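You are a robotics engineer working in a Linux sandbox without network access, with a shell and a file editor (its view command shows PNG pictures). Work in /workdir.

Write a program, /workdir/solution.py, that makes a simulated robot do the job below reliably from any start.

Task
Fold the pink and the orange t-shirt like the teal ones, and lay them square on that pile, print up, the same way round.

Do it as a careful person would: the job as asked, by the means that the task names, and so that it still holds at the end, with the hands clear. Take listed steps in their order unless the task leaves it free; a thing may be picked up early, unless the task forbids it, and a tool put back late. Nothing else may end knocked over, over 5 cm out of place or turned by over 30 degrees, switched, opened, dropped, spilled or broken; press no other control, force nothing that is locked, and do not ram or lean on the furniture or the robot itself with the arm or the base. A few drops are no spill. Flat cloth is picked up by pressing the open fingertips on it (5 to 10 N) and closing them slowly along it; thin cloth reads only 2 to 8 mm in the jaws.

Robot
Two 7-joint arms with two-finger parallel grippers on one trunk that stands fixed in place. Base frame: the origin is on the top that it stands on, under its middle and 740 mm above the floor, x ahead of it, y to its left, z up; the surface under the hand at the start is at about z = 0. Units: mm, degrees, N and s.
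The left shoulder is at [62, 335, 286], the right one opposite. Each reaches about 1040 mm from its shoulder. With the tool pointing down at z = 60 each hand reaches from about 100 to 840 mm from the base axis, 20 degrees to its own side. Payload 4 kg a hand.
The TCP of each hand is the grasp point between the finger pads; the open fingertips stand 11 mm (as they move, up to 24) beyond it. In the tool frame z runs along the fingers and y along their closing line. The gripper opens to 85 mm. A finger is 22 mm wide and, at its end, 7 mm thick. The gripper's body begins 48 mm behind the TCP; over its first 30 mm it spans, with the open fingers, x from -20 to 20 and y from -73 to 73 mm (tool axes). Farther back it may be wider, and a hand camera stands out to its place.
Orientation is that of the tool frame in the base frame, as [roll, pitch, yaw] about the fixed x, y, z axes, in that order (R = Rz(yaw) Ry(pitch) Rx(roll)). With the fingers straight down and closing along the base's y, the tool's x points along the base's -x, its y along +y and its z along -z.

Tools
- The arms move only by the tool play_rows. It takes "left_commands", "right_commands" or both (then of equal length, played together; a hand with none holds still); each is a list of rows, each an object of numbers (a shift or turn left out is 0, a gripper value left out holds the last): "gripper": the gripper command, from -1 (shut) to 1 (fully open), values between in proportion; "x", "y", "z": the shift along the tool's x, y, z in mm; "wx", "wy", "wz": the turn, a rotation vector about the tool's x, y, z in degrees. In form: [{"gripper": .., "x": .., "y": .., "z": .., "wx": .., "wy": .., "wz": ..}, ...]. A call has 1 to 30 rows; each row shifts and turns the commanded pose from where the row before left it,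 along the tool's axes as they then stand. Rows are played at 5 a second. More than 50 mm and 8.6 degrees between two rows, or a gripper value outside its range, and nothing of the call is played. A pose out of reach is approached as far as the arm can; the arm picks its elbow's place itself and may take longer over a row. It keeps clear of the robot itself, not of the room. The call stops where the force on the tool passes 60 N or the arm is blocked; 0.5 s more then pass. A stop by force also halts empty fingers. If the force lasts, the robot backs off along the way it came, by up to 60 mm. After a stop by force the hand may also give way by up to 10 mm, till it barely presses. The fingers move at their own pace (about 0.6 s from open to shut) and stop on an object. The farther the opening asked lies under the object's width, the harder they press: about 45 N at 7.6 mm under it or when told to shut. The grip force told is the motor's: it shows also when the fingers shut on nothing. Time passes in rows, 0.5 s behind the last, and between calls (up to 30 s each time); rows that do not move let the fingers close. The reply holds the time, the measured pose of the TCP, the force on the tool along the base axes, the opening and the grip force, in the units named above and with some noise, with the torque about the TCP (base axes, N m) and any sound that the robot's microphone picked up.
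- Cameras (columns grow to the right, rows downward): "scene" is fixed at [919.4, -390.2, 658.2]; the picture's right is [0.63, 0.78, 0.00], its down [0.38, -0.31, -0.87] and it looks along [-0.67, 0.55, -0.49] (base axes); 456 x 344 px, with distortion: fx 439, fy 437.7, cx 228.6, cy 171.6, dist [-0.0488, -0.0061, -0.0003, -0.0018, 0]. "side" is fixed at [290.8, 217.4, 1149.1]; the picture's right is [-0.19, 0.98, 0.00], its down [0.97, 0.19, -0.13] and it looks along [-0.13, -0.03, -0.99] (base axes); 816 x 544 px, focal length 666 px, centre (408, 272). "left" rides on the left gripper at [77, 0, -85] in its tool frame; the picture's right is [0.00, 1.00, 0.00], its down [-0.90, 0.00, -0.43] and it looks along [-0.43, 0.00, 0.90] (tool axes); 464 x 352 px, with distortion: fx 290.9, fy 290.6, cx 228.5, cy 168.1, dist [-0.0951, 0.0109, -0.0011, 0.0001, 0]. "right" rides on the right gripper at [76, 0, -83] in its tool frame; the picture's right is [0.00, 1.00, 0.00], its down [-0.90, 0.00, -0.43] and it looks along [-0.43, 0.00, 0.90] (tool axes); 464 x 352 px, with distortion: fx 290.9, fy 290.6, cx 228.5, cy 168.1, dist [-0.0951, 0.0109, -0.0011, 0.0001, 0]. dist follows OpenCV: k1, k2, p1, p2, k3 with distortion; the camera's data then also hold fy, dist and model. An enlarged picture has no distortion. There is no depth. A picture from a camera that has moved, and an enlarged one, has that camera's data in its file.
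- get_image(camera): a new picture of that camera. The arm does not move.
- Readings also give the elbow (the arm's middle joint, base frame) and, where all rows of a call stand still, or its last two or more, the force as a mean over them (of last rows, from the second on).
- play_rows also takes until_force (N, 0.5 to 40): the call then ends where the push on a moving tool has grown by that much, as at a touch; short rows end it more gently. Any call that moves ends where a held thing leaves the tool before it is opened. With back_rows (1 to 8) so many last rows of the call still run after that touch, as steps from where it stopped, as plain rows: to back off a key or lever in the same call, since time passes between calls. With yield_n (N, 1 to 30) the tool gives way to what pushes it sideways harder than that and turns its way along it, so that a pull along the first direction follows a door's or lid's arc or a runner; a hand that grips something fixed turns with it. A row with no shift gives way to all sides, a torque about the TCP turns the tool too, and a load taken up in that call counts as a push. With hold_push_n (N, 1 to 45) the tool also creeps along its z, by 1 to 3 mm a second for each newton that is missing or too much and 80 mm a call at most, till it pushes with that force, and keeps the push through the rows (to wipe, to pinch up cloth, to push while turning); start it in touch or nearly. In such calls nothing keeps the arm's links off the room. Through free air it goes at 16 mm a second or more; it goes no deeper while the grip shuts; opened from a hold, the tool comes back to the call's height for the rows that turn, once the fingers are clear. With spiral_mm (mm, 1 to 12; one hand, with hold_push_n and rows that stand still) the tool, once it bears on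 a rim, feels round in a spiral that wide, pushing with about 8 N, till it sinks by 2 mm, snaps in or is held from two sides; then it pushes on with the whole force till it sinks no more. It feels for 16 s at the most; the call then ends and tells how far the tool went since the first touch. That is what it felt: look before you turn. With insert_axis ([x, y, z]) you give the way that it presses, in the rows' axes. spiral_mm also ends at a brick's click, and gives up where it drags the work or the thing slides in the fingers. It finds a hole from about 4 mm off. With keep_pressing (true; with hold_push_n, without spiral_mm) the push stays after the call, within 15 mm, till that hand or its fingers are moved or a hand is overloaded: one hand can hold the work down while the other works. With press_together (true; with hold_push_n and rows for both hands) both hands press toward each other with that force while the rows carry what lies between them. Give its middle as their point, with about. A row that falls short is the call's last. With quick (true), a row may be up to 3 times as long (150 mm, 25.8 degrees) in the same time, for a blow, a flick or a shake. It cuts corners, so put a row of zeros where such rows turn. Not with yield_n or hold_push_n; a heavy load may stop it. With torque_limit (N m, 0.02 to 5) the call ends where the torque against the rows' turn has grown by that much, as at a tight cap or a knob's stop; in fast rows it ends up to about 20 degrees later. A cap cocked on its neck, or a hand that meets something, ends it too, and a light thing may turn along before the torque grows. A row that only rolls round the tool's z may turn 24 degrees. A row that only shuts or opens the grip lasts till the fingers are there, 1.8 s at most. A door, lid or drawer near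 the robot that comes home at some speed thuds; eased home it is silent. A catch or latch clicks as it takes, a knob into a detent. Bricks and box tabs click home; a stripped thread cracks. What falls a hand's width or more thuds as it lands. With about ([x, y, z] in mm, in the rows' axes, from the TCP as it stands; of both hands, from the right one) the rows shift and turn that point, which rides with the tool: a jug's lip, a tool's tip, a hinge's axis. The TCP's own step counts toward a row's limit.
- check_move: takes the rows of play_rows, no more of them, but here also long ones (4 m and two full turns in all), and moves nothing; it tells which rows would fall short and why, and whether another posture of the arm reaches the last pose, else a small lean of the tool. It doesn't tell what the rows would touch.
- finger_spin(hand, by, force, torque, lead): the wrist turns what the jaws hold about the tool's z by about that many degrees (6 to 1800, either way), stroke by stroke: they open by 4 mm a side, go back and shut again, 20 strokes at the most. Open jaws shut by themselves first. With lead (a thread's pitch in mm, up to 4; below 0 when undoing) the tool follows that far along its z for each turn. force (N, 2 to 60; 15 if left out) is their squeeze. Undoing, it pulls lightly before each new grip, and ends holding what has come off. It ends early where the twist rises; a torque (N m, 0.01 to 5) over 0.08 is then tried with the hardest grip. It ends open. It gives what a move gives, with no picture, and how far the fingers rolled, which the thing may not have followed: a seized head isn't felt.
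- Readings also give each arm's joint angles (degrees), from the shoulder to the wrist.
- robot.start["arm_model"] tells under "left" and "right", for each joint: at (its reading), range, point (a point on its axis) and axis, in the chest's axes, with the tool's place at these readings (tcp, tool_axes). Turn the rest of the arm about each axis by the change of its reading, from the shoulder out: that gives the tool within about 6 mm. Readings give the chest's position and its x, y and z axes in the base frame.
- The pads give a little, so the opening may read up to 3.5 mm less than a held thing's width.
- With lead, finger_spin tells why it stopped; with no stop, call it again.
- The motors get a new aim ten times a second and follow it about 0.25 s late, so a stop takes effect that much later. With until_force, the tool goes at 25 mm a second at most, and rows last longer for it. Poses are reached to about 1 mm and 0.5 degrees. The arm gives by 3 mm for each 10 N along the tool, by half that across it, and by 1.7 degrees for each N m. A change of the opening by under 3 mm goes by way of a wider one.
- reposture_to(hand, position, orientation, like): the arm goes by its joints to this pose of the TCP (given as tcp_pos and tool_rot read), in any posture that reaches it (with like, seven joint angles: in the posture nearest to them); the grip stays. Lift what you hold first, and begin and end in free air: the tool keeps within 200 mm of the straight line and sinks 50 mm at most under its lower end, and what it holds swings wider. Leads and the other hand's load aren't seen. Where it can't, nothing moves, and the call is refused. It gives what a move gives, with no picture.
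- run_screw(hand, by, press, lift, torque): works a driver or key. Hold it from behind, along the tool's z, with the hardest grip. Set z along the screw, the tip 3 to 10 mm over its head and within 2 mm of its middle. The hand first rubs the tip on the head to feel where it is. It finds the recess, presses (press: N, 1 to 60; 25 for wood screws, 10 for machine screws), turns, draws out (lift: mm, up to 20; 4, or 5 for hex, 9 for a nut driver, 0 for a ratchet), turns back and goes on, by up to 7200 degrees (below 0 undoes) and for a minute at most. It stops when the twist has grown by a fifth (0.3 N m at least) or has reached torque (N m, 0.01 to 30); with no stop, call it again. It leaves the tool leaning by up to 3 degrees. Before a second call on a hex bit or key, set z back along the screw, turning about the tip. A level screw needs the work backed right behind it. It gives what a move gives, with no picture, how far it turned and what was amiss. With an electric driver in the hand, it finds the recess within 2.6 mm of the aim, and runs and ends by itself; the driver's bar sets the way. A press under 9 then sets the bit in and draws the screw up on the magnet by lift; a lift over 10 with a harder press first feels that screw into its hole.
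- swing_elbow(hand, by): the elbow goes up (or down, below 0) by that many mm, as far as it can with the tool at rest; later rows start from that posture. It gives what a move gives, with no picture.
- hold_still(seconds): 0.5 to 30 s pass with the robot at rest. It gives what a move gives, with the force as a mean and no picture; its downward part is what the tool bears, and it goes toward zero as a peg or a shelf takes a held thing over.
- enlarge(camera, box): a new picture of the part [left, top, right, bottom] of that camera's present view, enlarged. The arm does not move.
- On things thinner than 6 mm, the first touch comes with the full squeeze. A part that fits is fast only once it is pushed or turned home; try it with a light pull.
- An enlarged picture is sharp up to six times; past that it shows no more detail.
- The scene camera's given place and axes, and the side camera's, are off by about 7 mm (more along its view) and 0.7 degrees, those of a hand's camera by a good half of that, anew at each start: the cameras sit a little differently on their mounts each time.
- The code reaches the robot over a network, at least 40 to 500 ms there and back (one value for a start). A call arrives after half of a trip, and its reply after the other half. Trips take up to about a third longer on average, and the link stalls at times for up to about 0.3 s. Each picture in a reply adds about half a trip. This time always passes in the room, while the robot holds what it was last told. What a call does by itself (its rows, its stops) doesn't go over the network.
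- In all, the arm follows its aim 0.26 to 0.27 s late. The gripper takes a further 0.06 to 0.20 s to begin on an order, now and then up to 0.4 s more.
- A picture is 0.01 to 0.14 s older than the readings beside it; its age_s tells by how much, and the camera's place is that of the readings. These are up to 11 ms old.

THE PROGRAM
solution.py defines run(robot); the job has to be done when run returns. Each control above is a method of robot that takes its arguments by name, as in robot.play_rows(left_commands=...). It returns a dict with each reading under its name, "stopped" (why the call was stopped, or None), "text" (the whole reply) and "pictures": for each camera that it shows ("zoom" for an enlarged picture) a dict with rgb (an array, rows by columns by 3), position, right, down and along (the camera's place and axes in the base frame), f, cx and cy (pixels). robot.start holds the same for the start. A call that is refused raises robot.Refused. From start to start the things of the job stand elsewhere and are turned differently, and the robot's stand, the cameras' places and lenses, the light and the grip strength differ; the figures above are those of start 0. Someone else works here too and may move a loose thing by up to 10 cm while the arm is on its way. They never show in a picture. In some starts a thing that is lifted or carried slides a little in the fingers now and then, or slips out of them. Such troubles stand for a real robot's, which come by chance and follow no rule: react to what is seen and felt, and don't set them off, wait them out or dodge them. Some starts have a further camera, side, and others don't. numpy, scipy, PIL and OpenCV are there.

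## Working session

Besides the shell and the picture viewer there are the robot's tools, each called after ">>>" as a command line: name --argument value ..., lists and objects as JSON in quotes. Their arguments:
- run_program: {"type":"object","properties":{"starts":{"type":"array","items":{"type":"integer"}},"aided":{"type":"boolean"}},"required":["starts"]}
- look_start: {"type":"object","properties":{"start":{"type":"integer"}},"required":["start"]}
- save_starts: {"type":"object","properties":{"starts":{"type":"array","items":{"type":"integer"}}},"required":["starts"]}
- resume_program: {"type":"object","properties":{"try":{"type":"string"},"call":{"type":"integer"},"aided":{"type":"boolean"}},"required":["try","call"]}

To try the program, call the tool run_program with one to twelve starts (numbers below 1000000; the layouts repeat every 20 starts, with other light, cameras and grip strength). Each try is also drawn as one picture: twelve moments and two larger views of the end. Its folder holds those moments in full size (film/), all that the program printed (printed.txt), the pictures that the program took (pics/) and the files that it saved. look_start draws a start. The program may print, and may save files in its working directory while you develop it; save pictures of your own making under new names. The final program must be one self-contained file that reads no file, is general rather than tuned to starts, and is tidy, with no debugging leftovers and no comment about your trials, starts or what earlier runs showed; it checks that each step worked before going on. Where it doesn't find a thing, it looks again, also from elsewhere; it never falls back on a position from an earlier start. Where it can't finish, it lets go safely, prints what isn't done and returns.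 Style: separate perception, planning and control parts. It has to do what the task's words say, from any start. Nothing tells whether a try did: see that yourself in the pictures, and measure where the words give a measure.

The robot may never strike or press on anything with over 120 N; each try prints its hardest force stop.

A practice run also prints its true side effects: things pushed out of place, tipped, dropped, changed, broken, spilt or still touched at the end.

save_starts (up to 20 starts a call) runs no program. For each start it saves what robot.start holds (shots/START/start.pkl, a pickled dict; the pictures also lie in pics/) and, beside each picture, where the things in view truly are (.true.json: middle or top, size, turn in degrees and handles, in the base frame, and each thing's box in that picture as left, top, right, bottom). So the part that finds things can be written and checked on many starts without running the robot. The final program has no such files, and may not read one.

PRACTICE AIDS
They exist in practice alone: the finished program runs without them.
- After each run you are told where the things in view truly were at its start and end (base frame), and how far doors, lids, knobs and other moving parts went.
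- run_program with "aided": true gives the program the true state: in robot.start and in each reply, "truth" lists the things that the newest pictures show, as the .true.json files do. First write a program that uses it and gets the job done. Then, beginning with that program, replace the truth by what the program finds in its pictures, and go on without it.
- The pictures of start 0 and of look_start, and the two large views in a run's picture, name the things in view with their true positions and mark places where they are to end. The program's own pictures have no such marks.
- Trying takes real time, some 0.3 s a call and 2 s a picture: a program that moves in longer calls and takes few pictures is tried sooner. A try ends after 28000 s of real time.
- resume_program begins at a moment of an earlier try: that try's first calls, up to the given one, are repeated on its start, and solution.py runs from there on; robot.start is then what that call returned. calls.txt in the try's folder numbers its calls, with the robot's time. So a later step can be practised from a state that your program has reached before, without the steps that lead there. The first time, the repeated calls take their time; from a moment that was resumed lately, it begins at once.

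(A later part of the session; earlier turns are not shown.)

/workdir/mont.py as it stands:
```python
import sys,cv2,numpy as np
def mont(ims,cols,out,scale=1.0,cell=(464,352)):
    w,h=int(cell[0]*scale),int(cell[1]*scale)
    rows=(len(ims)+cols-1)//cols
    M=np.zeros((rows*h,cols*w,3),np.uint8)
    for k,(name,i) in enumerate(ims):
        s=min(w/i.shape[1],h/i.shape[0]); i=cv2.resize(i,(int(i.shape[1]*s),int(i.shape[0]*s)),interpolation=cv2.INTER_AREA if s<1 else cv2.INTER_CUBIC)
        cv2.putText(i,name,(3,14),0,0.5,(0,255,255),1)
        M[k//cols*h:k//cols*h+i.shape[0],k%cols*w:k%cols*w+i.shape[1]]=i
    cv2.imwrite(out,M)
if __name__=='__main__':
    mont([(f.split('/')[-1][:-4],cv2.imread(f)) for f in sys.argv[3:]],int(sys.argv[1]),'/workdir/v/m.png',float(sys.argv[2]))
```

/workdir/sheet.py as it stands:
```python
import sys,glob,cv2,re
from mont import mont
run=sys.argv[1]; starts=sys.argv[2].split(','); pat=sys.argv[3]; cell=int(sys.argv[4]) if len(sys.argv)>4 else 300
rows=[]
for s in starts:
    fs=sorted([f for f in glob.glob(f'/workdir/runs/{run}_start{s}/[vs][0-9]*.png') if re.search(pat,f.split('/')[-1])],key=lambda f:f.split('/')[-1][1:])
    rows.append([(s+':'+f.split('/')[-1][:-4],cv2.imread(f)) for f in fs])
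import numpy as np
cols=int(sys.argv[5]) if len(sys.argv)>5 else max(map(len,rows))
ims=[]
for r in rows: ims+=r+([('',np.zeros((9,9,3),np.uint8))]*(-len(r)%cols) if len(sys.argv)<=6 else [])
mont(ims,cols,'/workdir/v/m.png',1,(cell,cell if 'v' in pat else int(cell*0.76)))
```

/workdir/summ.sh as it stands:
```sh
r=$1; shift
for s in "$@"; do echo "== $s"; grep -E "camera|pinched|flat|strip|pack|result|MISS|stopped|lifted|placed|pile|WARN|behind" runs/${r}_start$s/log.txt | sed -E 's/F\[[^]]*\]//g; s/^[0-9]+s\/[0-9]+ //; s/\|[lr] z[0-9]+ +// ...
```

View /workdir/v/m.png

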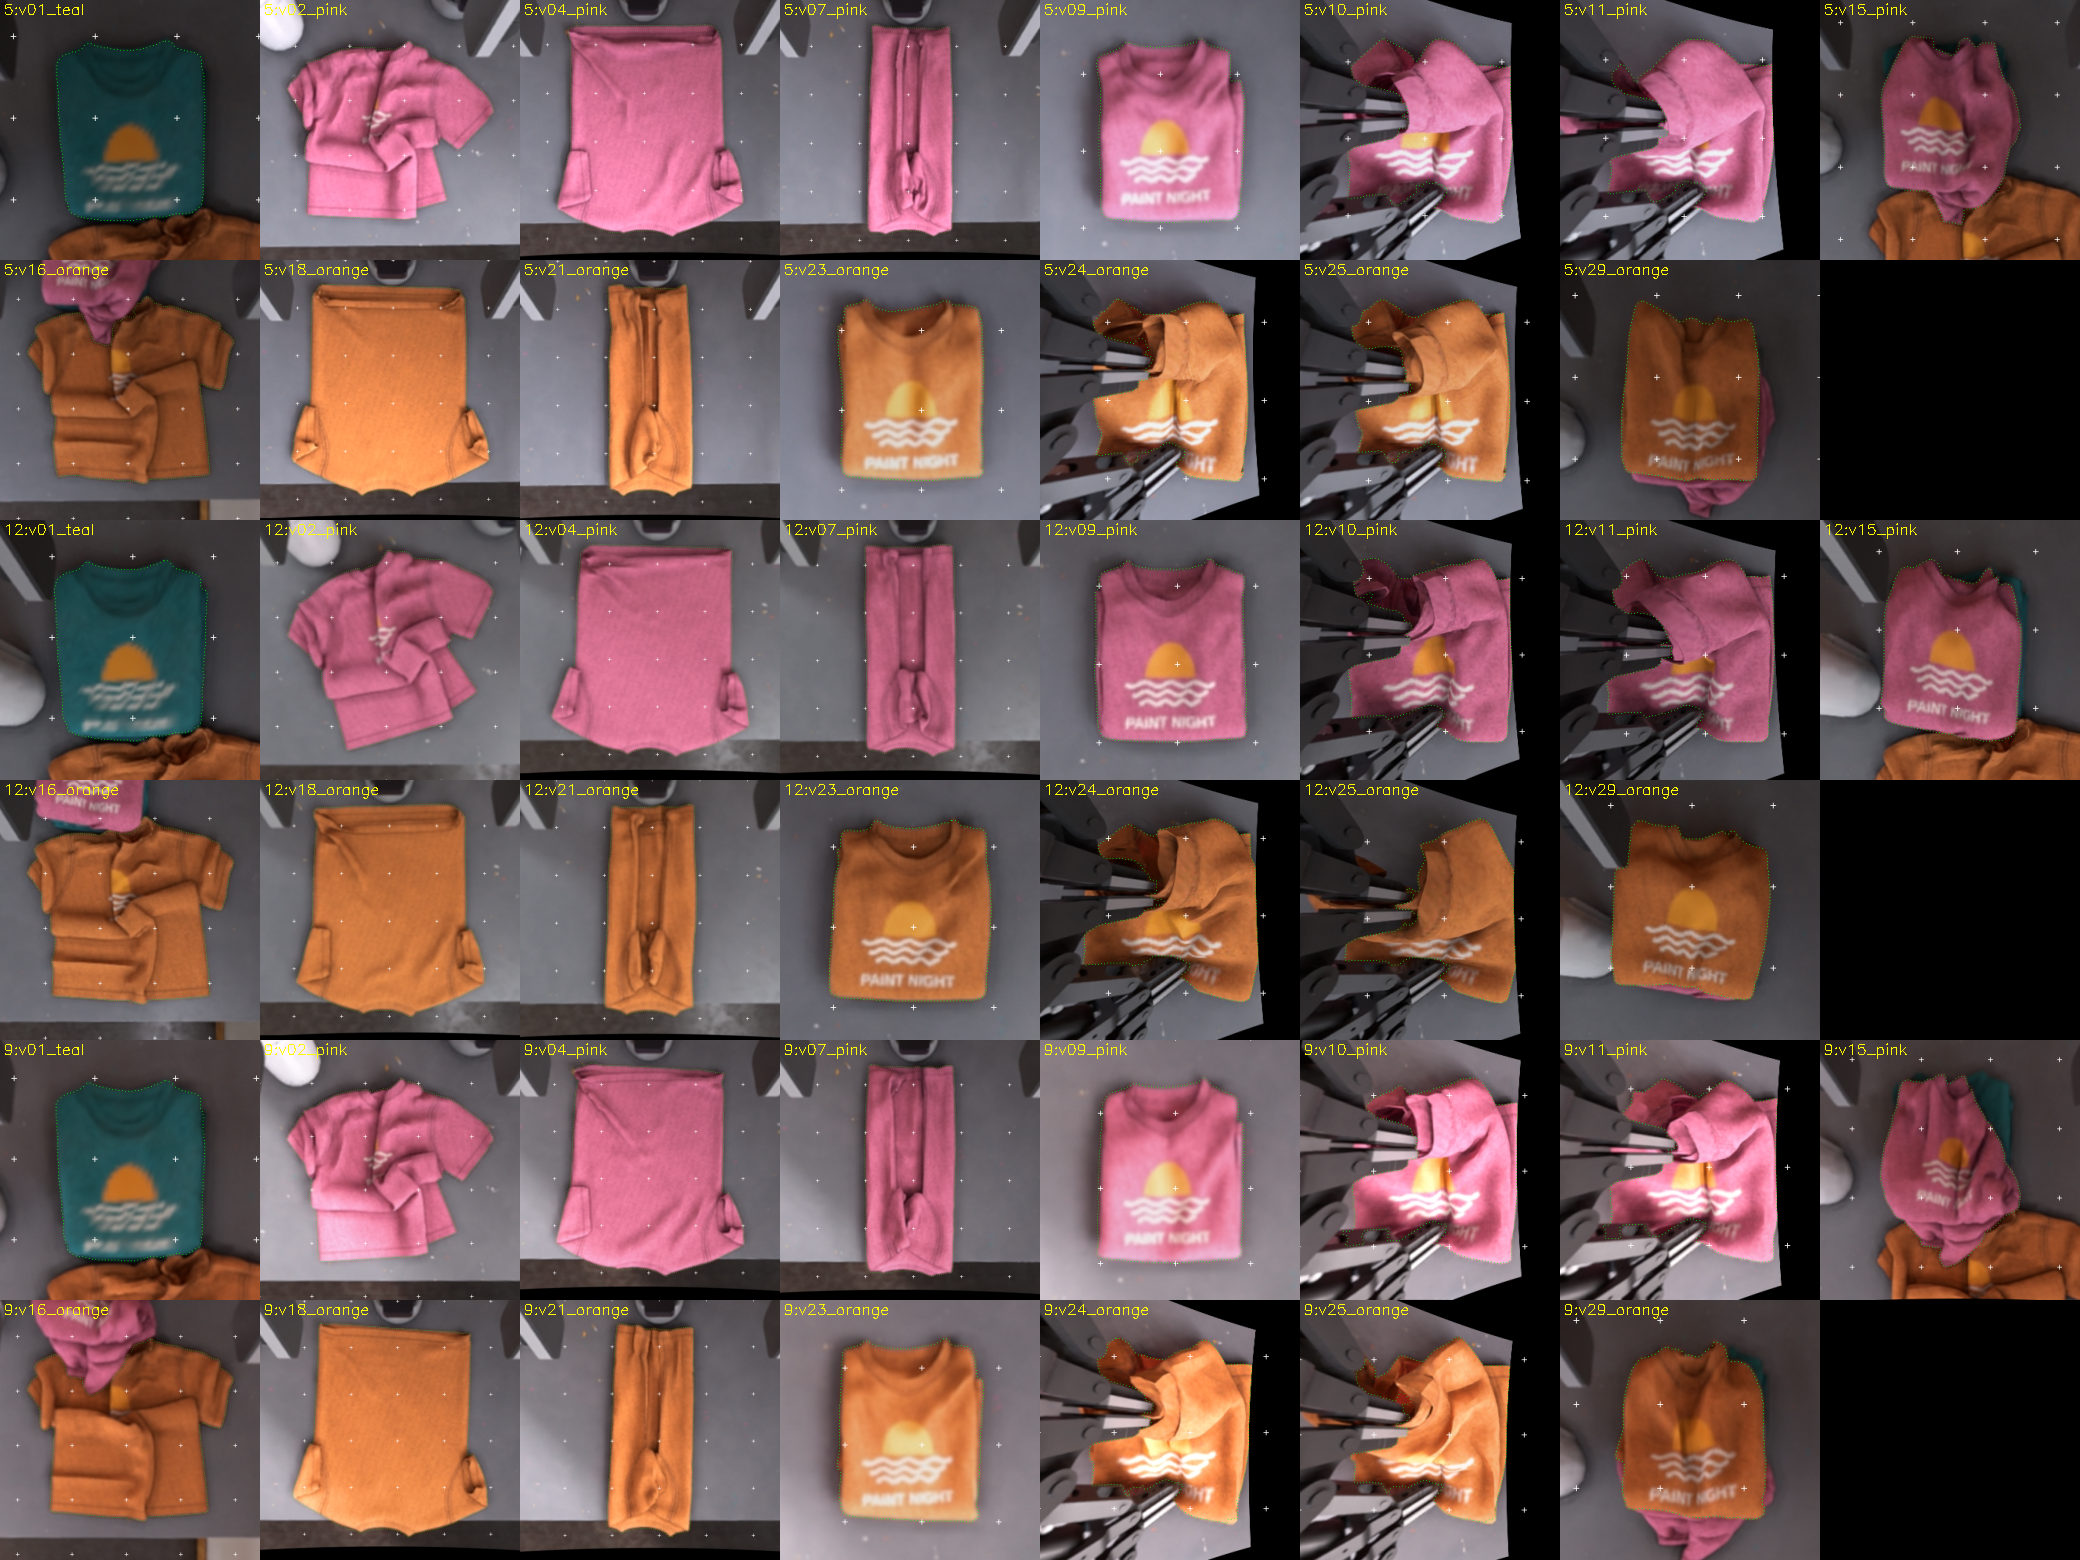

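View /workdir/runs/016_start12/film.png

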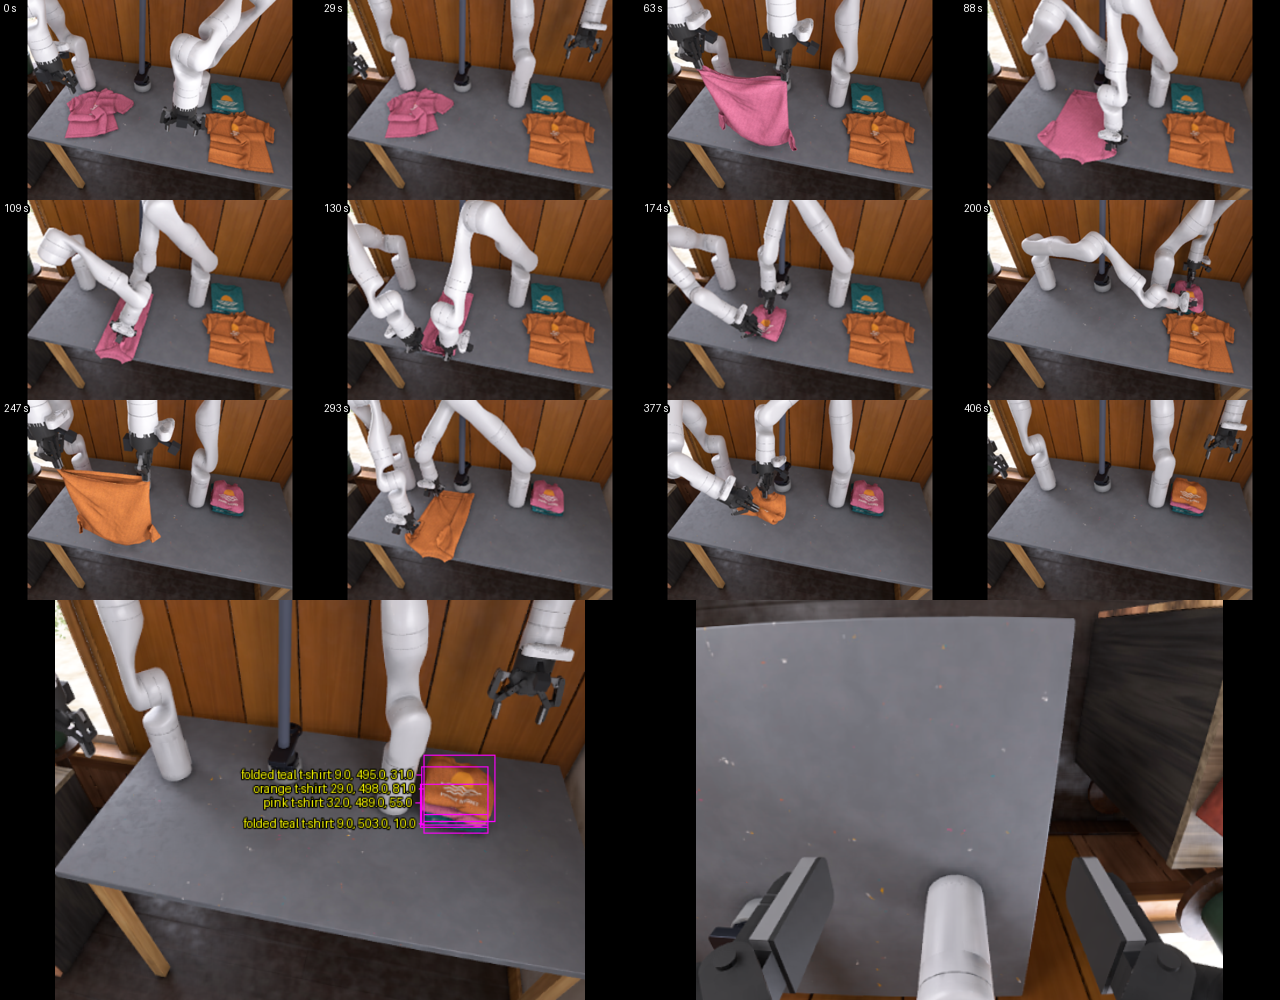

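```bash
cd /workdir && ls runs | tr '\n' ' '; S=$(ls -d runs/015_start* | sed 's/.*start//' | tr '\n' ',' | sed 's/,$//'); echo $S; ls runs/015_start1 | tr '\n' ' '; bash summ.sh 015 $(echo $S | tr ',' ' ') | cut -c1-700; head -1 runs/015_start*/log.txt | grep VAR; python3 sheet.py 015 $S 'v0[79]|v1' 330 6 x
```

```text
002_start12 003_start0 004_start0 005_start1 005_start2 005_start3 006_start1 006_start11 006_start2 006_start3 006_start4 006_start6 006_start7 006_start8 007_start0 007_start12 008_start12 009_start12 011_start1 011_start12 011_start2 011_start3 011_start5 011_start7 011_start8 011_start9 012_start0 012_start12 012_start3 013_start0 013_start12 013_start3 014_start0 014_start1 014_start12 014_start2 014_start3 014_start4 015_start1 015_start12 015_start2 015_start3 015_start5 015_start7 015_start8 015_start9 016_start1 016_start12 016_start2 016_start3 016_start5 016_start7 016_start8 016_start9 1,12,2,3,5,7,8,9
calls.txt film film.png log.txt pics printed.txt s03_hang.png s05_folded.png s06_folded.png s08_halved.png s10_lifted.png s11_over.png s12_placed.png solution.py v01_teal.png v02_pink.png v04_pink.png v07_pink.png v09_pink.png v13_pink.png == 1
 camera left [-4.5 3.5]; pile [ 17.7 547.2] 1.8 218.9 181.9; camera right [-1.5 0.5];pinched w3.0 w2.4; flat [52.5 -1.1] -0.2 441.7 162.6 -162.4;pinched w3.2 w2.3;pinched w2.4 w3.6; strip [53.3 6.8] -1.4 438.1 [(80, -79), (84, -85), (84, -85), (85, -84)];pinched w2.0 w5.5; pack [284.5 1.2] -2.5 225.2 176.1;pinched w3.6 w3.8;lifted w3.6 w3.8;placed w3.3 w3.8; result [ 21.5 547.8] -4.0 213.2 164.5;
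== 12
 camera left [0.5 0.5]; pile [ 17. 498.9] 1.2 222.3 189.1; camera right [-0.5 2.5];pinched w1.9 w2.0; flat [59.9 -0.6] -1.0 445.3 163.7 -163.5;pinched w2.4 w4.2;pinched w2.7 w4.1; strip [57.5 -0.2] -0.8 439.4 [(82, -79), (84, -86), (84, -84), (86, -83)];pinched w4.1 w3.6; pack [281.8 -7.9] -2.0 226.8 174.9;pinched w2.7 w5.7;lifted w2.7 w5.7;placed w2.7 w5.6; result [ 78. 493.1] 20.9 303.1 202.2;
== 2
 camera left [3.5 2.5]; pile [ 14.2 546.7] 1.8 219.8 183.0; camera right [-4.5 5.5];pinched w3.2 w4.0; flat [57.5 4.1] -1.2 434.7 160.5 -160.6;pinched w3.0 w1.9;pinched w3.1 w3.1; strip [53.8 6.4] -1.6 432.8 [(77, -77), (82, -82), (85, -85), (86, -87)];pinched w6.3 w7.2; pack [284.3 -6.5] -3.3 208.0 189.1;pinched w6.9 w7.0;lifted w4.5 w6.8;placed w4.5 w6.8; result [ 10. 540.8] -3.7 209.2 188.8;
== 3
 camera left [-0.5 -1.5]; pile [ 19.2 546.7] 1.7 213.6 175.7; camera right [-1. 9.];pinched w1.5 w1.7; flat [68.8 1. ] 0.7 440.9 162.6 -162.5;pinched w2.0 w2.7;pinched w2.0 w4.8; strip [66.9 5.7] -0.5 440.8 [(77, -75), (77, -79), (77, -79), (78, -76)];pinched w0.0 w0.3;pinched w2.9 w8.4; pack [298.7 11.9] 4.5 197.6 173.1;pinched w7.6 w8.4;lifted w4.6 w7.8;placed w4.6 w5.3; result [ 22.4 545.9] -5.7 218.3 171.8;
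== 5
 camera left [-4.5 -0.5]; pile [ 15.2 546.1] 1.8 217.9 181.3; camera right [ 2.5 -4.5];pinched w3.5 w3.1; flat [52.8 -2.8] 0.5 441.8 161.8 -161.2;pinched w5.0 w4.8;pinched w2.4 w4.9; strip [51.5 -6.1] 1.3 436.8 [(85, -85), (86, -85), (86, -86), (86, -87)];pinched w3.4 w5.2; pack [276.8 -0. ] 2.0 225.7 179.8;pinched w3.7 w8.4;lifted w3.7 w7.9;placed w3.4 w4.7; result [ 20.5 540. ] 0.0 213.0 176.0;
== 7
 camera left [-3. -2.]; pile [ 18.1 546.9] 1.7 217.8 180.2; camera right [2. 7.];pinched w2.4 w3.3; flat [57.6 4. ] -1.0 434.8 154.2 -154.0;pinched w5.0 w4.3;pinched w2.5 w4.0; strip [59.3 2.4] -1.0 430.0 [(80, -80), (84, -85), (86, -84), (84, -86)];pinched w3.4 w3.5; pack [281.3 1.8] -2.7 224.4 199.2;pinched w2.0 w6.6;lifted w2.0 w6.6;placed w1.7 w6.3; result [ 66.8 552.8] -19.8 300.2 180.3;
== 8
 camera left [ 1.5 -0.5]; pile [ 19.1 546.7] 1.8 215.6 179.0; camera right [ 4.5 -3.5];pinched w2.5 w2.9; flat [68.2 4.7] -2.9 435.2 155.7 -155.8;pinched w4.9 w2.9;pinched w4.3 w4.6; strip [70.5 8. ] -4.5 424.9 [(79, -83), (86, -83), (85, -84), (83, -85)];pinched w2.1 w5.8; pack [291. -4.9] -4.3 224.6 175.0;pinched w2.7 w4.3;lifted w2.3 w4.2;placed w2.3 w4.2; result [ 83.6 554.7] -15.0 322.6 181.6;
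== 9
 camera left [1.5 4.5]; pile [ 14.9 545.8] 2.5 222.5 182.9; camera right [5. 4.];pinched w1.9 w2.8; flat [63.9 2.8] -2.7 439.5 160.3 -160.4;pinched w2.0 w3.6;pinched w2.4 w3.6; strip [65.6 1.4] -3.4 430.2 [(84, -86), (90, -89), (91, -92), (91, -92)];pinched w2.1 w5.2; pack [282.3 -14.2] -3.7 228.9 194.6;pinched w3.1 w7.6;lifted w3.1 w7.4;placed w3.1 w6.6; result [ 18.1 543.3] -3.1 205.7 183.9;
VAR 1 {'colours': ['pink']}
VAR 12 {'colours': ['pink'], 'loop': -13, 'slack': 25, 'neck_bite': 34, 'neck_w': 50}
VAR 2 {'colours': ['pink'], 'slack': 80}
VAR 3 {'colours': ['pink'], 'loop': -13}
VAR 5 {'colours': ['pink'], 'pick_bite': 42, 'pick_w': 66, 'slack': 25}
VAR 7 {'colours': ['pink'], 'pick_tilt': 15, 'short': 14}
VAR 8 {'colours': ['pink'], 'slack': 10}
VAR 9 {'colours': ['pink'], 'loop': -5, 'slack': 60, 'pick_bite': 38, 'pick_w': 60}
```

View /workdir/v/m.png

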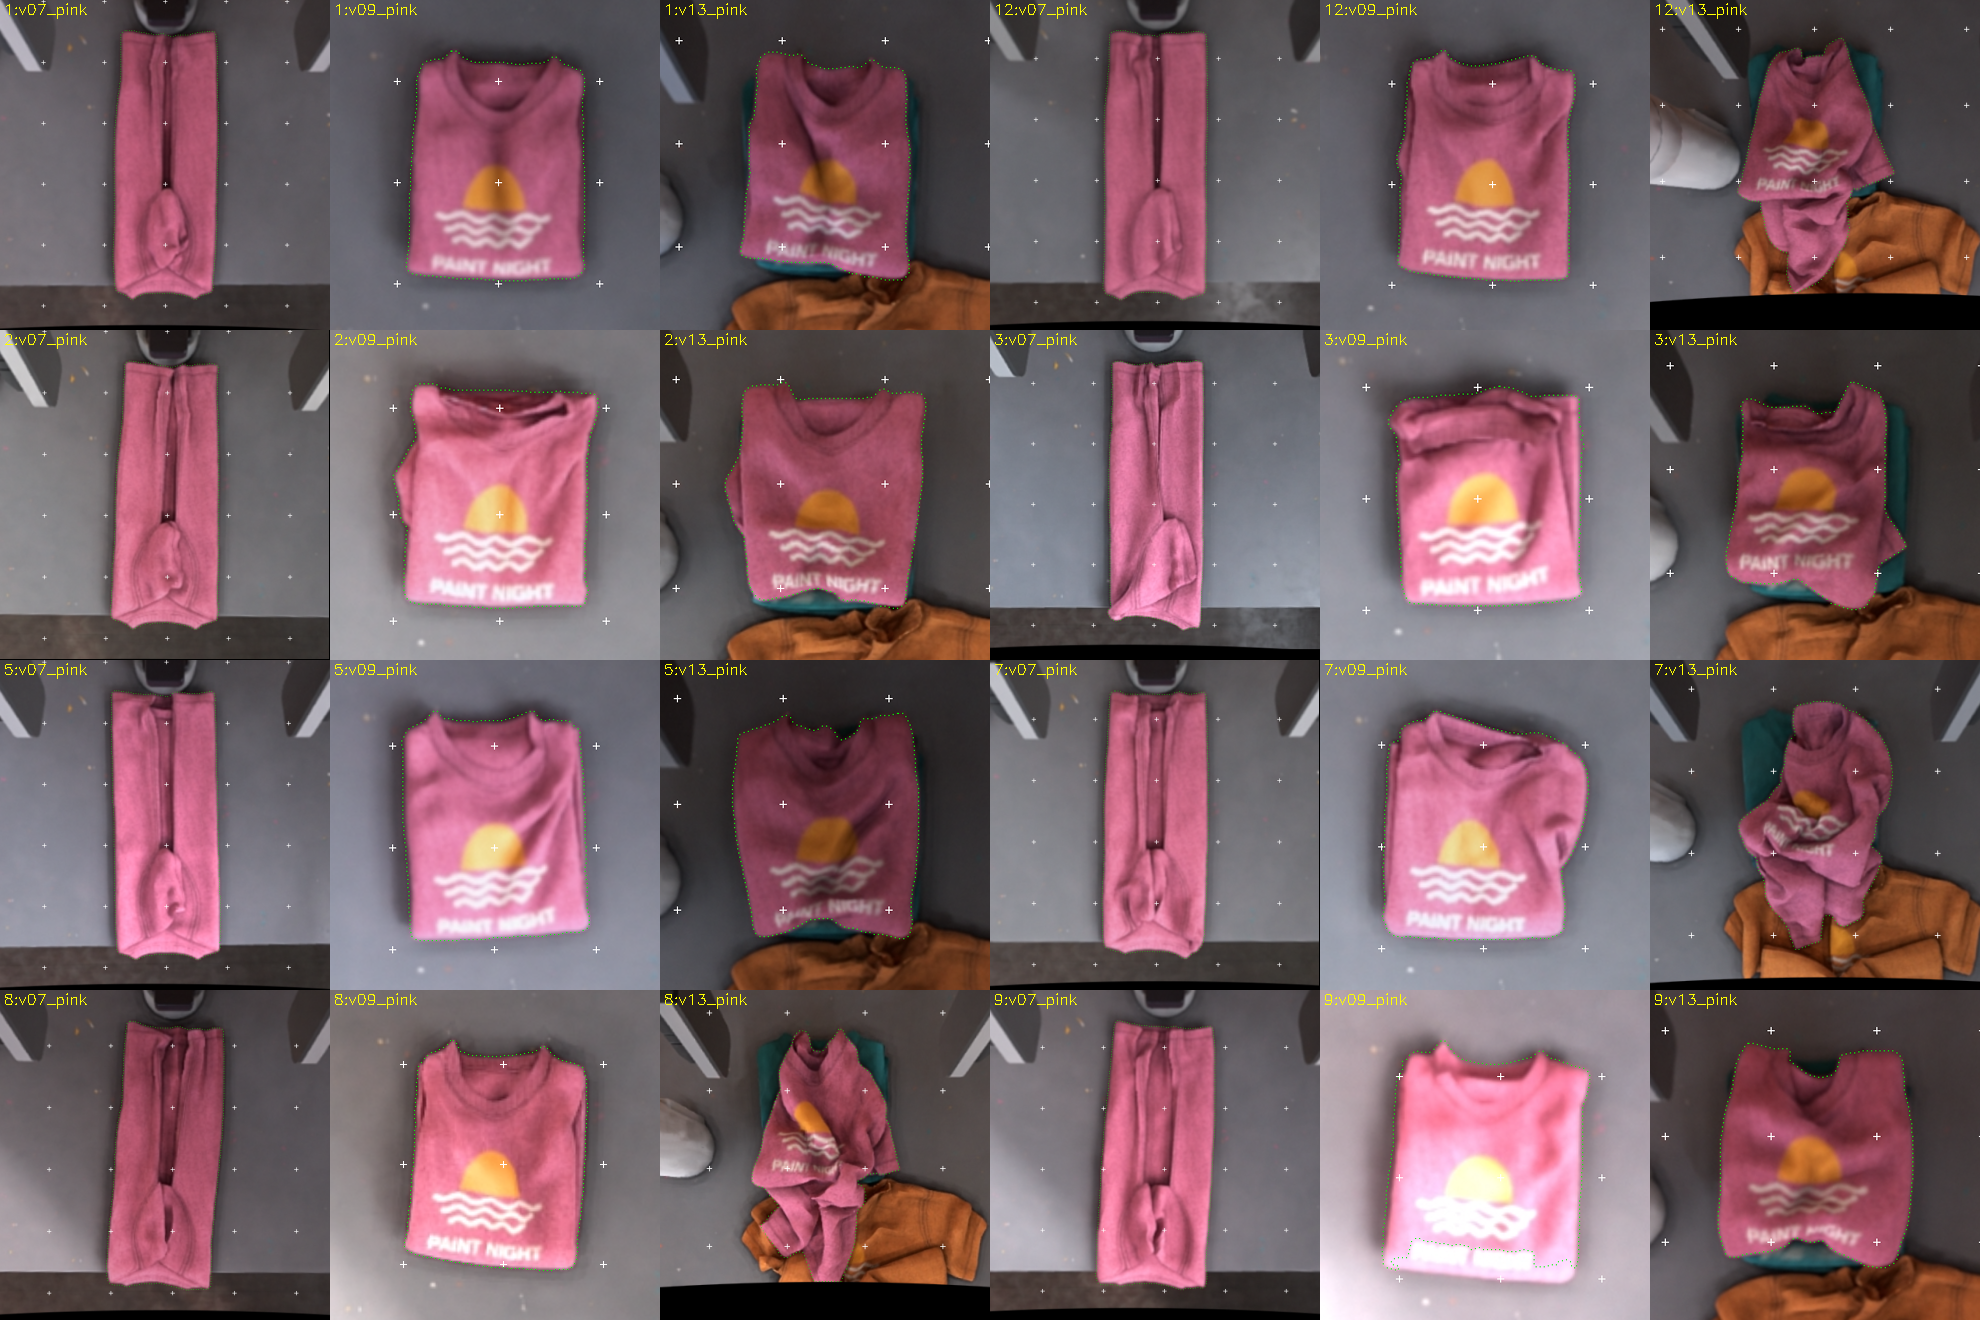

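```bash
cd /workdir && nproc; for r in 015_start1 015_start12 015_start2 015_start3 015_start5 015_start7 015_start8 015_start9 016_start12; do echo == $r; awk '/pack/{p=1} /lifted/{p=0} p' runs/$r/log.txt | grep -E "slack|pinched|pressed" | sed -E 's/^[0-9]+s\/[0-9]+ //' | tr '\n' ';' | cut -c1-900; echo; done; cat runs/016_start12/log.txt | head -70; cat runs/016_start12/printed.txt | tail; tail -3 runs/016_start12/calls.txt | cut -c1-300
```

```text
2
== 015_start1
pressed |l z25 F[0, 1, 5] w54.3 |r z29 F[0, 0, 0] w54.3;   slack left [ 0.1  0.7 -0.3];   slack right [-2.5  2.5  1. ];pinched |l z30 F[-1, -1, 3] w3.6 |r z34 F[1, 0, 1] w3.8;

== 015_start12
pressed |l z25 F[-1, 0, 8] w54.8 |r z28 F[0, 0, 1] w54.3;   slack left [ 1.4  0.2 -0.7];   slack right [2.  1.  0.2];pinched |l z28 F[-2, 0, 6] w2.7 |r z33 F[1, 0, 2] w5.7;

== 015_start2
pressed |l z25 F[-1, -2, 6] w54.9 |r z28 F[0, 0, 3] w54.0;   slack left [-0.3  0.7 -0.1];   slack right [1.8 3.2 0. ];pinched |l z29 F[-3, 0, 5] w6.9 |r z32 F[1, 0, 2] w7.0;

== 015_start3
pressed |l z27 F[1, 0, 3] w54.7 |r z28 F[0, -2, 4] w54.4;   slack left [ 0.9 -0.2  1.8];   slack right [-0.9  1.7 -0.3];pinched |l z34 F[-3, 0, 6] w7.6 |r z32 F[1, 0, 3] w8.4;

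== 015_start5
pressed |l z23 F[1, 0, 5] w66.6 |r z27 F[0, 1, 1] w66.3;   slack left [ 0.  -1.  -0.3];   slack right [ 0.1  2.8 -0.1];pinched |l z29 F[-1, 0, 3] w3.7 |r z33 F[0, 0, 1] w8.4;

== 015_start7
pressed |l z25 F[0, 2, 4] w54.3 |r z27 F[0, -1, 4] w54.0;   slack left [ 2.  -0.4 -0.3];   slack right [ 0.2  1.7 -0.1];pinched |l z30 F[0, -1, 1] w2.0 |r z31 F[1, -1, 2] w6.6;

== 015_start8
pressed |l z26 F[1, 1, 2] w54.0 |r z28 F[0, 0, 0] w54.2;   slack left [ 1.4 -1.2  0.1];   slack right [-1.5  1.6  0.2];pinched |l z30 F[0, 0, 1] w2.7 |r z32 F[2, 0, 0] w4.3;

== 015_start9
pressed |l z24 F[0, 1, 2] w60.4 |r z28 F[0, -2, 4] w60.4;   slack left [ 2.5  2.5 -0.1];   slack right [0.7 2.7 0.7];pinched |l z31 F[-1, 0, 2] w3.1 |r z32 F[1, -1, 1] w7.6;

== 016_start12
pressed |l z26 F[0, 0, 0] w51.8 |r z28 F[1, -2, 2] w52.0;   slack left [-0.1 -0.1 -0.1];   slack right [ 0.1  3.7 -0.2];pinched |l z30 F[-1, 0, 0] w2.3 |r z32 F[0, 0, 1] w3.0;pressed |l z23 F[-2, 1, 7] w65.1 |r z32 F[0, 0, 1] w3.0;   slack left [ 0.6  2.4 -0.7];pinched |l z27 F[-1, 0, 2] w2.6 |r z32 F[0, -1, 0] w3.0;pressed |l z21 F[-1, 0, 5] w76.1 |r z32 F[0, 0, 0] w3.0;   slack left [ 0.4 -1.  -0.2];pinched |l z29 F[-1, 0, 2] w4.4 |r z32 F[0, -1, 0] w3.0;pressed |l z25 F[-2, 0, 7] w52.4 |r z27 F[1, -2, 6] w52.2;   slack left [ 0.6  0.1 -0.3];   slack right [ 0.3 -0.6 -1. ];pinched |l z28 F[-1, 1, 2] w2.6 |r z29 F[1, 0, 3] w3.6;pressed |l z24 F[1, 0, 2] w63.9 |r z28 F[1, 0, 3] w3.6;   slack left [1.6 0.3 0. ];pinched |l z30 F[0, 0, 0] w4.1 |r z28 F[1, 0, 3] w3.6;pressed |l z21 F[-3, 1, 8] w77.6 |r z28 F[1, 0, 3] w3.6;   slack left [ 0.3 -0.7 -0.8];pinched |l z28 F[-1, 0, 2] w4.1 |r z28 

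VAR 12 {'neck_lean': 5}
   match 1.0
   camera left [0.5 0.5]
   elbow [77.7, 258.8, 698.3] [-109.7, -9.9, -5.2, 110.2, -12.8, 83.0, 106.6]
   pile [ 17. 499.] 1.2 222.3 189.1
   match 1.0
   camera right [-1.  3.]
   ledge 472.1
   hem {1: (array([335., -34.]), 34.2395605467013), -1: (array([ 443., -271.]), 16.15751819389433)}
57s/119 pressed |l z25 F[-1, 0, 1] w37.4 |r z25 F[0, -1, 7] w39.1
   slack left [2.4 1.2 0.7]
   slack right [0.9 0.5 0.4]
59s/176 pinched |l z26 F[1, 0, 5] w2.0 |r z26 F[2, 0, 11] w2.4
63s/252 hang |l z450 F[0, 0, 0] w2.0 |r z451 F[0, 1, 0] w2.4
69s/358 laid |l z34 F[0, 0, 0] w2.0 |r z30 F[0, 0, 0] w2.4
72s/402 released |l z127 F[0, 0, 0] w26.2 |r z121 F[0, 0, 0] w26.5
   ledge 472.4
   flat [61.7 -4. ] -1.0 441.5 163.2 -163.9
86s/452 pressed |l z26 F[0, 0, 6] w45.1 |r z25 F[1, 1, 2] w44.3
   slack left [ 2.   0.  -0.6]
   slack right [1.1 0.4 0.2]
88s/505 pinched |l z28 F[0, 3, 11] w3.3 |r z28 F[0, 1, 3] w4.1
91s/596 folded |l z33 F[1, 0, 1] w1.9 |r z33 F[0, 2, 0] w4.1
94s/639 released |l z124 F[1, -1, 1] w26.3 |r z120 F[0, -1, 0] w25.9
104s/680 pressed |l z25 F[1, 1, 4] w44.4 |r z26 F[-1, 0, 1] w43.9
   slack right [ 2.4 -2.1 -0.2]
   slack left [-0.7  1.   0.1]
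106s/724 pinched |l z27 F[0, -2, 5] w3.8 |r z28 F[-1, -1, 3] w4.0
109s/806 folded |l z33 F[0, -1, 1] w2.5 |r z46 F[0, 0, 0] w4.0
112s/878 released |l z123 F[-1, 0, 0] w26.6 |r z137 F[0, 0, 0] w26.0
   ledge 472.5
   strip [61.3 -8.1] 0.8 440.4 [(94, -93), (95, -96), (95, -93), (93, -95)]
128s/961 pressed |l z9 F[1, 0, 2] w46.3 |r z8 F[-1, 0, 2] w46.8
   slack left [-2.7 -0.2 -1. ]
   slack right [-2.1  0.  -1.4]
130s/1050 pinched |l z29 F[1, 0, 3] w4.6 |r z29 F[2, 0, 7] w3.8
140s/1332 halved |l z45 F[0, 0, 1] w4.6 |r z46 F[1, 1, 0] w3.8
143s/1365 released |l z138 F[0, 0, 0] w28.4 |r z141 F[0, 0, -2] w28.0
   ledge 473.4
   pack [283.2  -9.5] 0.9 232.7 194.0
158s/1418 pressed |l z26 F[0, 0, 0] w51.8 |r z28 F[1, -2, 2] w52.0
   slack left [-0.1 -0.1 -0.1]
   slack right [ 0.1  3.7 -0.2]
161s/1452 pinched |l z30 F[-1, 0, 0] w2.3 |r z32 F[0, 0, 1] w3.0
   behind 1.0
168s/1629 released |l z136 F[-1, -1, 0] w28.6 |r z32 F[0, -1, 1] w3.0
171s/1706 pressed |l z23 F[-2, 1, 7] w65.1 |r z32 F[0, 0, 1] w3.0
   slack left [ 0.6  2.4 -0.7]
174s/1747 pinched |l z27 F[-1, 0, 2] w2.6 |r z32 F[0, -1, 0] w3.0
   behind 1.0
181s/1845 released |l z128 F[-1, 0, -1] w28.5 |r z32 F[-1, -1, 2] w3.0
184s/1888 pressed |l z21 F[-1, 0, 5] w76.1 |r z32 F[0, 0, 0] w3.0
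   slack left [ 0.4 -1.  -0.2]
186s/1921 pinched |l z29 F[-1, 0, 2] w4.4 |r z32 F[0, -1, 0] w3.0
189s/1984 lifted |l z211 F[0, 0, 0] w4.4 |r z206 F[0, 1, 0] w3.0
197s/2134 over |l z211 F[1, 0, 0] w4.1 |r z205 F[1, 0, -1] w3.0
200s/2201 placed |l z82 F[1, 0, 1] w4.1 |r z70 F[-1, 0, 3] w3.0
206s/2295 released |l z178 F[0, 0, -1] w28.0 |r z163 F[0, 1, 0] w27.5
   elbow [79.6, 260.3, 702.2] [-108.9, -9.9, -4.7, 110.2, -12.5, 82.9, 106.0]
   result [ 25.7 492.8] -2.8 228.7 176.9
   ledge 472.2
   hem {1: (array([420., 700.]), 7.313335502594683), -1: (array([421., 413.]), -4.883339697886349)}
239s/2363 pressed |l z24 F[-2, -2, 6] w38.8 |r z27 F[0, -2, 5] w37.5
   slack left [ 0.3 -0.3  0.1]
   slack right [-1.3  5.4  0.2]
241s/2431 pinched |l z26 F[2, 1, 8] w2.7 |r z28 F[1, 1, 4] w2.4
247s/2514 hang |l z451 F[0, -1, -1] w2.7 |r z452 F[-1, 0, 0] w2.4
253s/2595 laid |l z36 F[1, 0, 0] w2.6 |r z33 F[0, 1, 1] w2.4
256s/2624 released |l z125 F[0, -1, 0] w25.8 |r z124 F[0, 0, 0] w26.7
   ledge 472.5
VAR 12 {'neck_lean': 5}
179 403.9 s reposture_to
180 405.8 s play_rows
181 406.0 s get_image
```

```bash
cd /workdir && python3 - <<'E'
import json,glob
for s in (0,12):
    for f in sorted(glob.glob(f'shots/{s}/pics/*scene.true.json')):
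        print(s,json.dumps(json.load(open(f)))[:1500])
E
cat kin.py | head -80; cat mont.py; python3 sheet.py 016 12 '^s' 456 4
```

```text
0 {"time_s": 0.0, "things": [{"name": "pink t-shirt", "centre": [233.0, -104.0, 9.0], "corners": [[111.0, -241.0, 1.0], [354.0, -276.0, 2.0], [392.0, -18.0, 2.0], [168.0, 64.0, 5.0]], "top_z": 43.0, "box": [39, 223, 210, 348]}, {"name": "orange t-shirt", "centre": [260.0, 602.0, 9.0], "corners": [[169.0, 783.0, 5.0], [151.0, 443.0, 14.0], [421.0, 463.0, 2.0], [421.0, 748.0, 2.0]], "top_z": 41.0, "box": [281, 145, 418, 219]}]}
12 {"time_s": 0.0, "things": [{"name": "pink t-shirt", "centre": [247.0, -192.0, 9.0], "corners": [[102.0, -87.0, 5.0], [219.0, -374.0, 1.0], [441.0, -273.0, 2.0], [334.0, -34.0, 2.0]], "top_z": 43.0, "box": [64, 151, 183, 238]}, {"name": "orange t-shirt", "centre": [259.0, 552.0, 9.0], "corners": [[169.0, 733.0, 5.0], [151.0, 393.0, 14.0], [421.0, 413.0, 2.0], [421.0, 698.0, 2.0]], "top_z": 41.0, "box": [305, 191, 426, 300]}]}
import numpy as np
from scipy.spatial.transform import Rotation as Rot
from scipy.optimize import least_squares
from tools import start
from lib0 import down
S=start(0); CH=np.array(S['chest position'])
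def fk(h,q):
    m=S['arm_model'][h]; R=np.eye(3); t=np.zeros(3); pts=[]
    for i in range(7):
        p=np.array(m['point'][i]); a=np.array(m['axis'][i]); a=a/np.linalg.norm(a)
        pts.append(R@p+t+CH)
        Q=Rot.from_rotvec(a*np.radians(q[i]-m['at'][i])).as_matrix()
        t=R@(p-Q@p)+t; R=R@Q
    return R@np.array(m['tcp'])+t+CH, R@np.array(m['tool_axes']).T, pts
def ik(h,p,R,q3=0):
    sg=-1 if h=='left' else 1
    w=np.array(p)-310*R[:,2]; b=np.array([60,330*-sg,286]); d=w-b
    head=np.degrees(np.arctan2(d[1],d[0])); yaw=np.degrees(np.arctan2(R[1,0],R[0,0]))
    q0=np.array([sg*head,25,0,110,0,45,sg*((yaw-head+180)%360-180)])
    def f(q):
        P,Q,pts=fk(h,q); e=pts[3]-b; n=np.cross(d,[0,0,1]); n/=np.linalg.norm(n)
        return np.r_[P-p,200*Rot.from_matrix(Q.T@R).as_rotvec(),0.02*(e@n)]
    rg=np.array(S['arm_model'][h]['range'])
    r=least_squares(f,np.clip(q0,rg[:,0]+1,rg[:,1]-1),bounds=(rg[:,0],rg[:,1]))
    return r.x,np.linalg.norm(r.fun[:6])
def caps(h,q):
    P,R,p=fk(h,q)
    return [(p[0]*[1,1,0],p[1],47),(p[1],p[3],47),(p[3],p[4],45),(p[4],p[5],48),(p[5],P-100*R[:,2],43),
            (P-75*R[:,2]-50*R[:,1],P-75*R[:,2]+50*R[:,1],22),(P-75*R[:,2],P,18),(P-85*R[:,2]+77*R[:,0],P-160*R[:,2]+55*R[:,0],28)]
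def segd(a,b,c,d):
    t=np.linspace(0,1,25)[:,None]; A=a+(b-a)*t; C=c+(d-c)*t
    return np.linalg.norm(A[:,None]-C[None],axis=2).min()
POLE=[(np.array([-5,-15,0.]),np.array([-5,-15,800.]),20),(np.array([-60,0,55.]),np.array([30,0,55.]),33)]
def clear(A,B): return min(segd(a,b,c,d)-r-s for a,b,r in A for c,d,s in B)
def chk(tag,**t):
    C={}; o=tag
    for h,(p,R) in t.items():
        q,e=ik(h,np.array(p,float),R); C[h]=caps(h,q)
        o+=f" | {h[0]} err{e:.0f} q{np.round(q).astype(int).tolist()} pole{clear(C[h],POLE):.0f} own{clear(C[h][:1],C[h][4:]):.0f}"
    if len(C)==2: o+=f" | gap {clear(C['left'],C['right']):.0f}"
    print(o)
import sys,cv2,numpy as np
def mont(ims,cols,out,scale=1.0,cell=(464,352)):
    w,h=int(cell[0]*scale),int(cell[1]*scale)
    rows=(len(ims)+cols-1)//cols
    M=np.zeros((rows*h,cols*w,3),np.uint8)
    for k,(name,i) in enumerate(ims):
        s=min(w/i.shape[1],h/i.shape[0]); i=cv2.resize(i,(int(i.shape[1]*s),int(i.shape[0]*s)),interpolation=cv2.INTER_AREA if s<1 else cv2.INTER_CUBIC)
        cv2.putText(i,name,(3,14),0,0.5,(0,255,255),1)
        M[k//cols*h:k//cols*h+i.shape[0],k%cols*w:k%cols*w+i.shape[1]]=i
    cv2.imwrite(out,M)
if __name__=='__main__':
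    mont([(f.split('/')[-1][:-4],cv2.imread(f)) for f in sys.argv[3:]],int(sys.argv[1]),'/workdir/v/m.png',float(sys.argv[2]))
```

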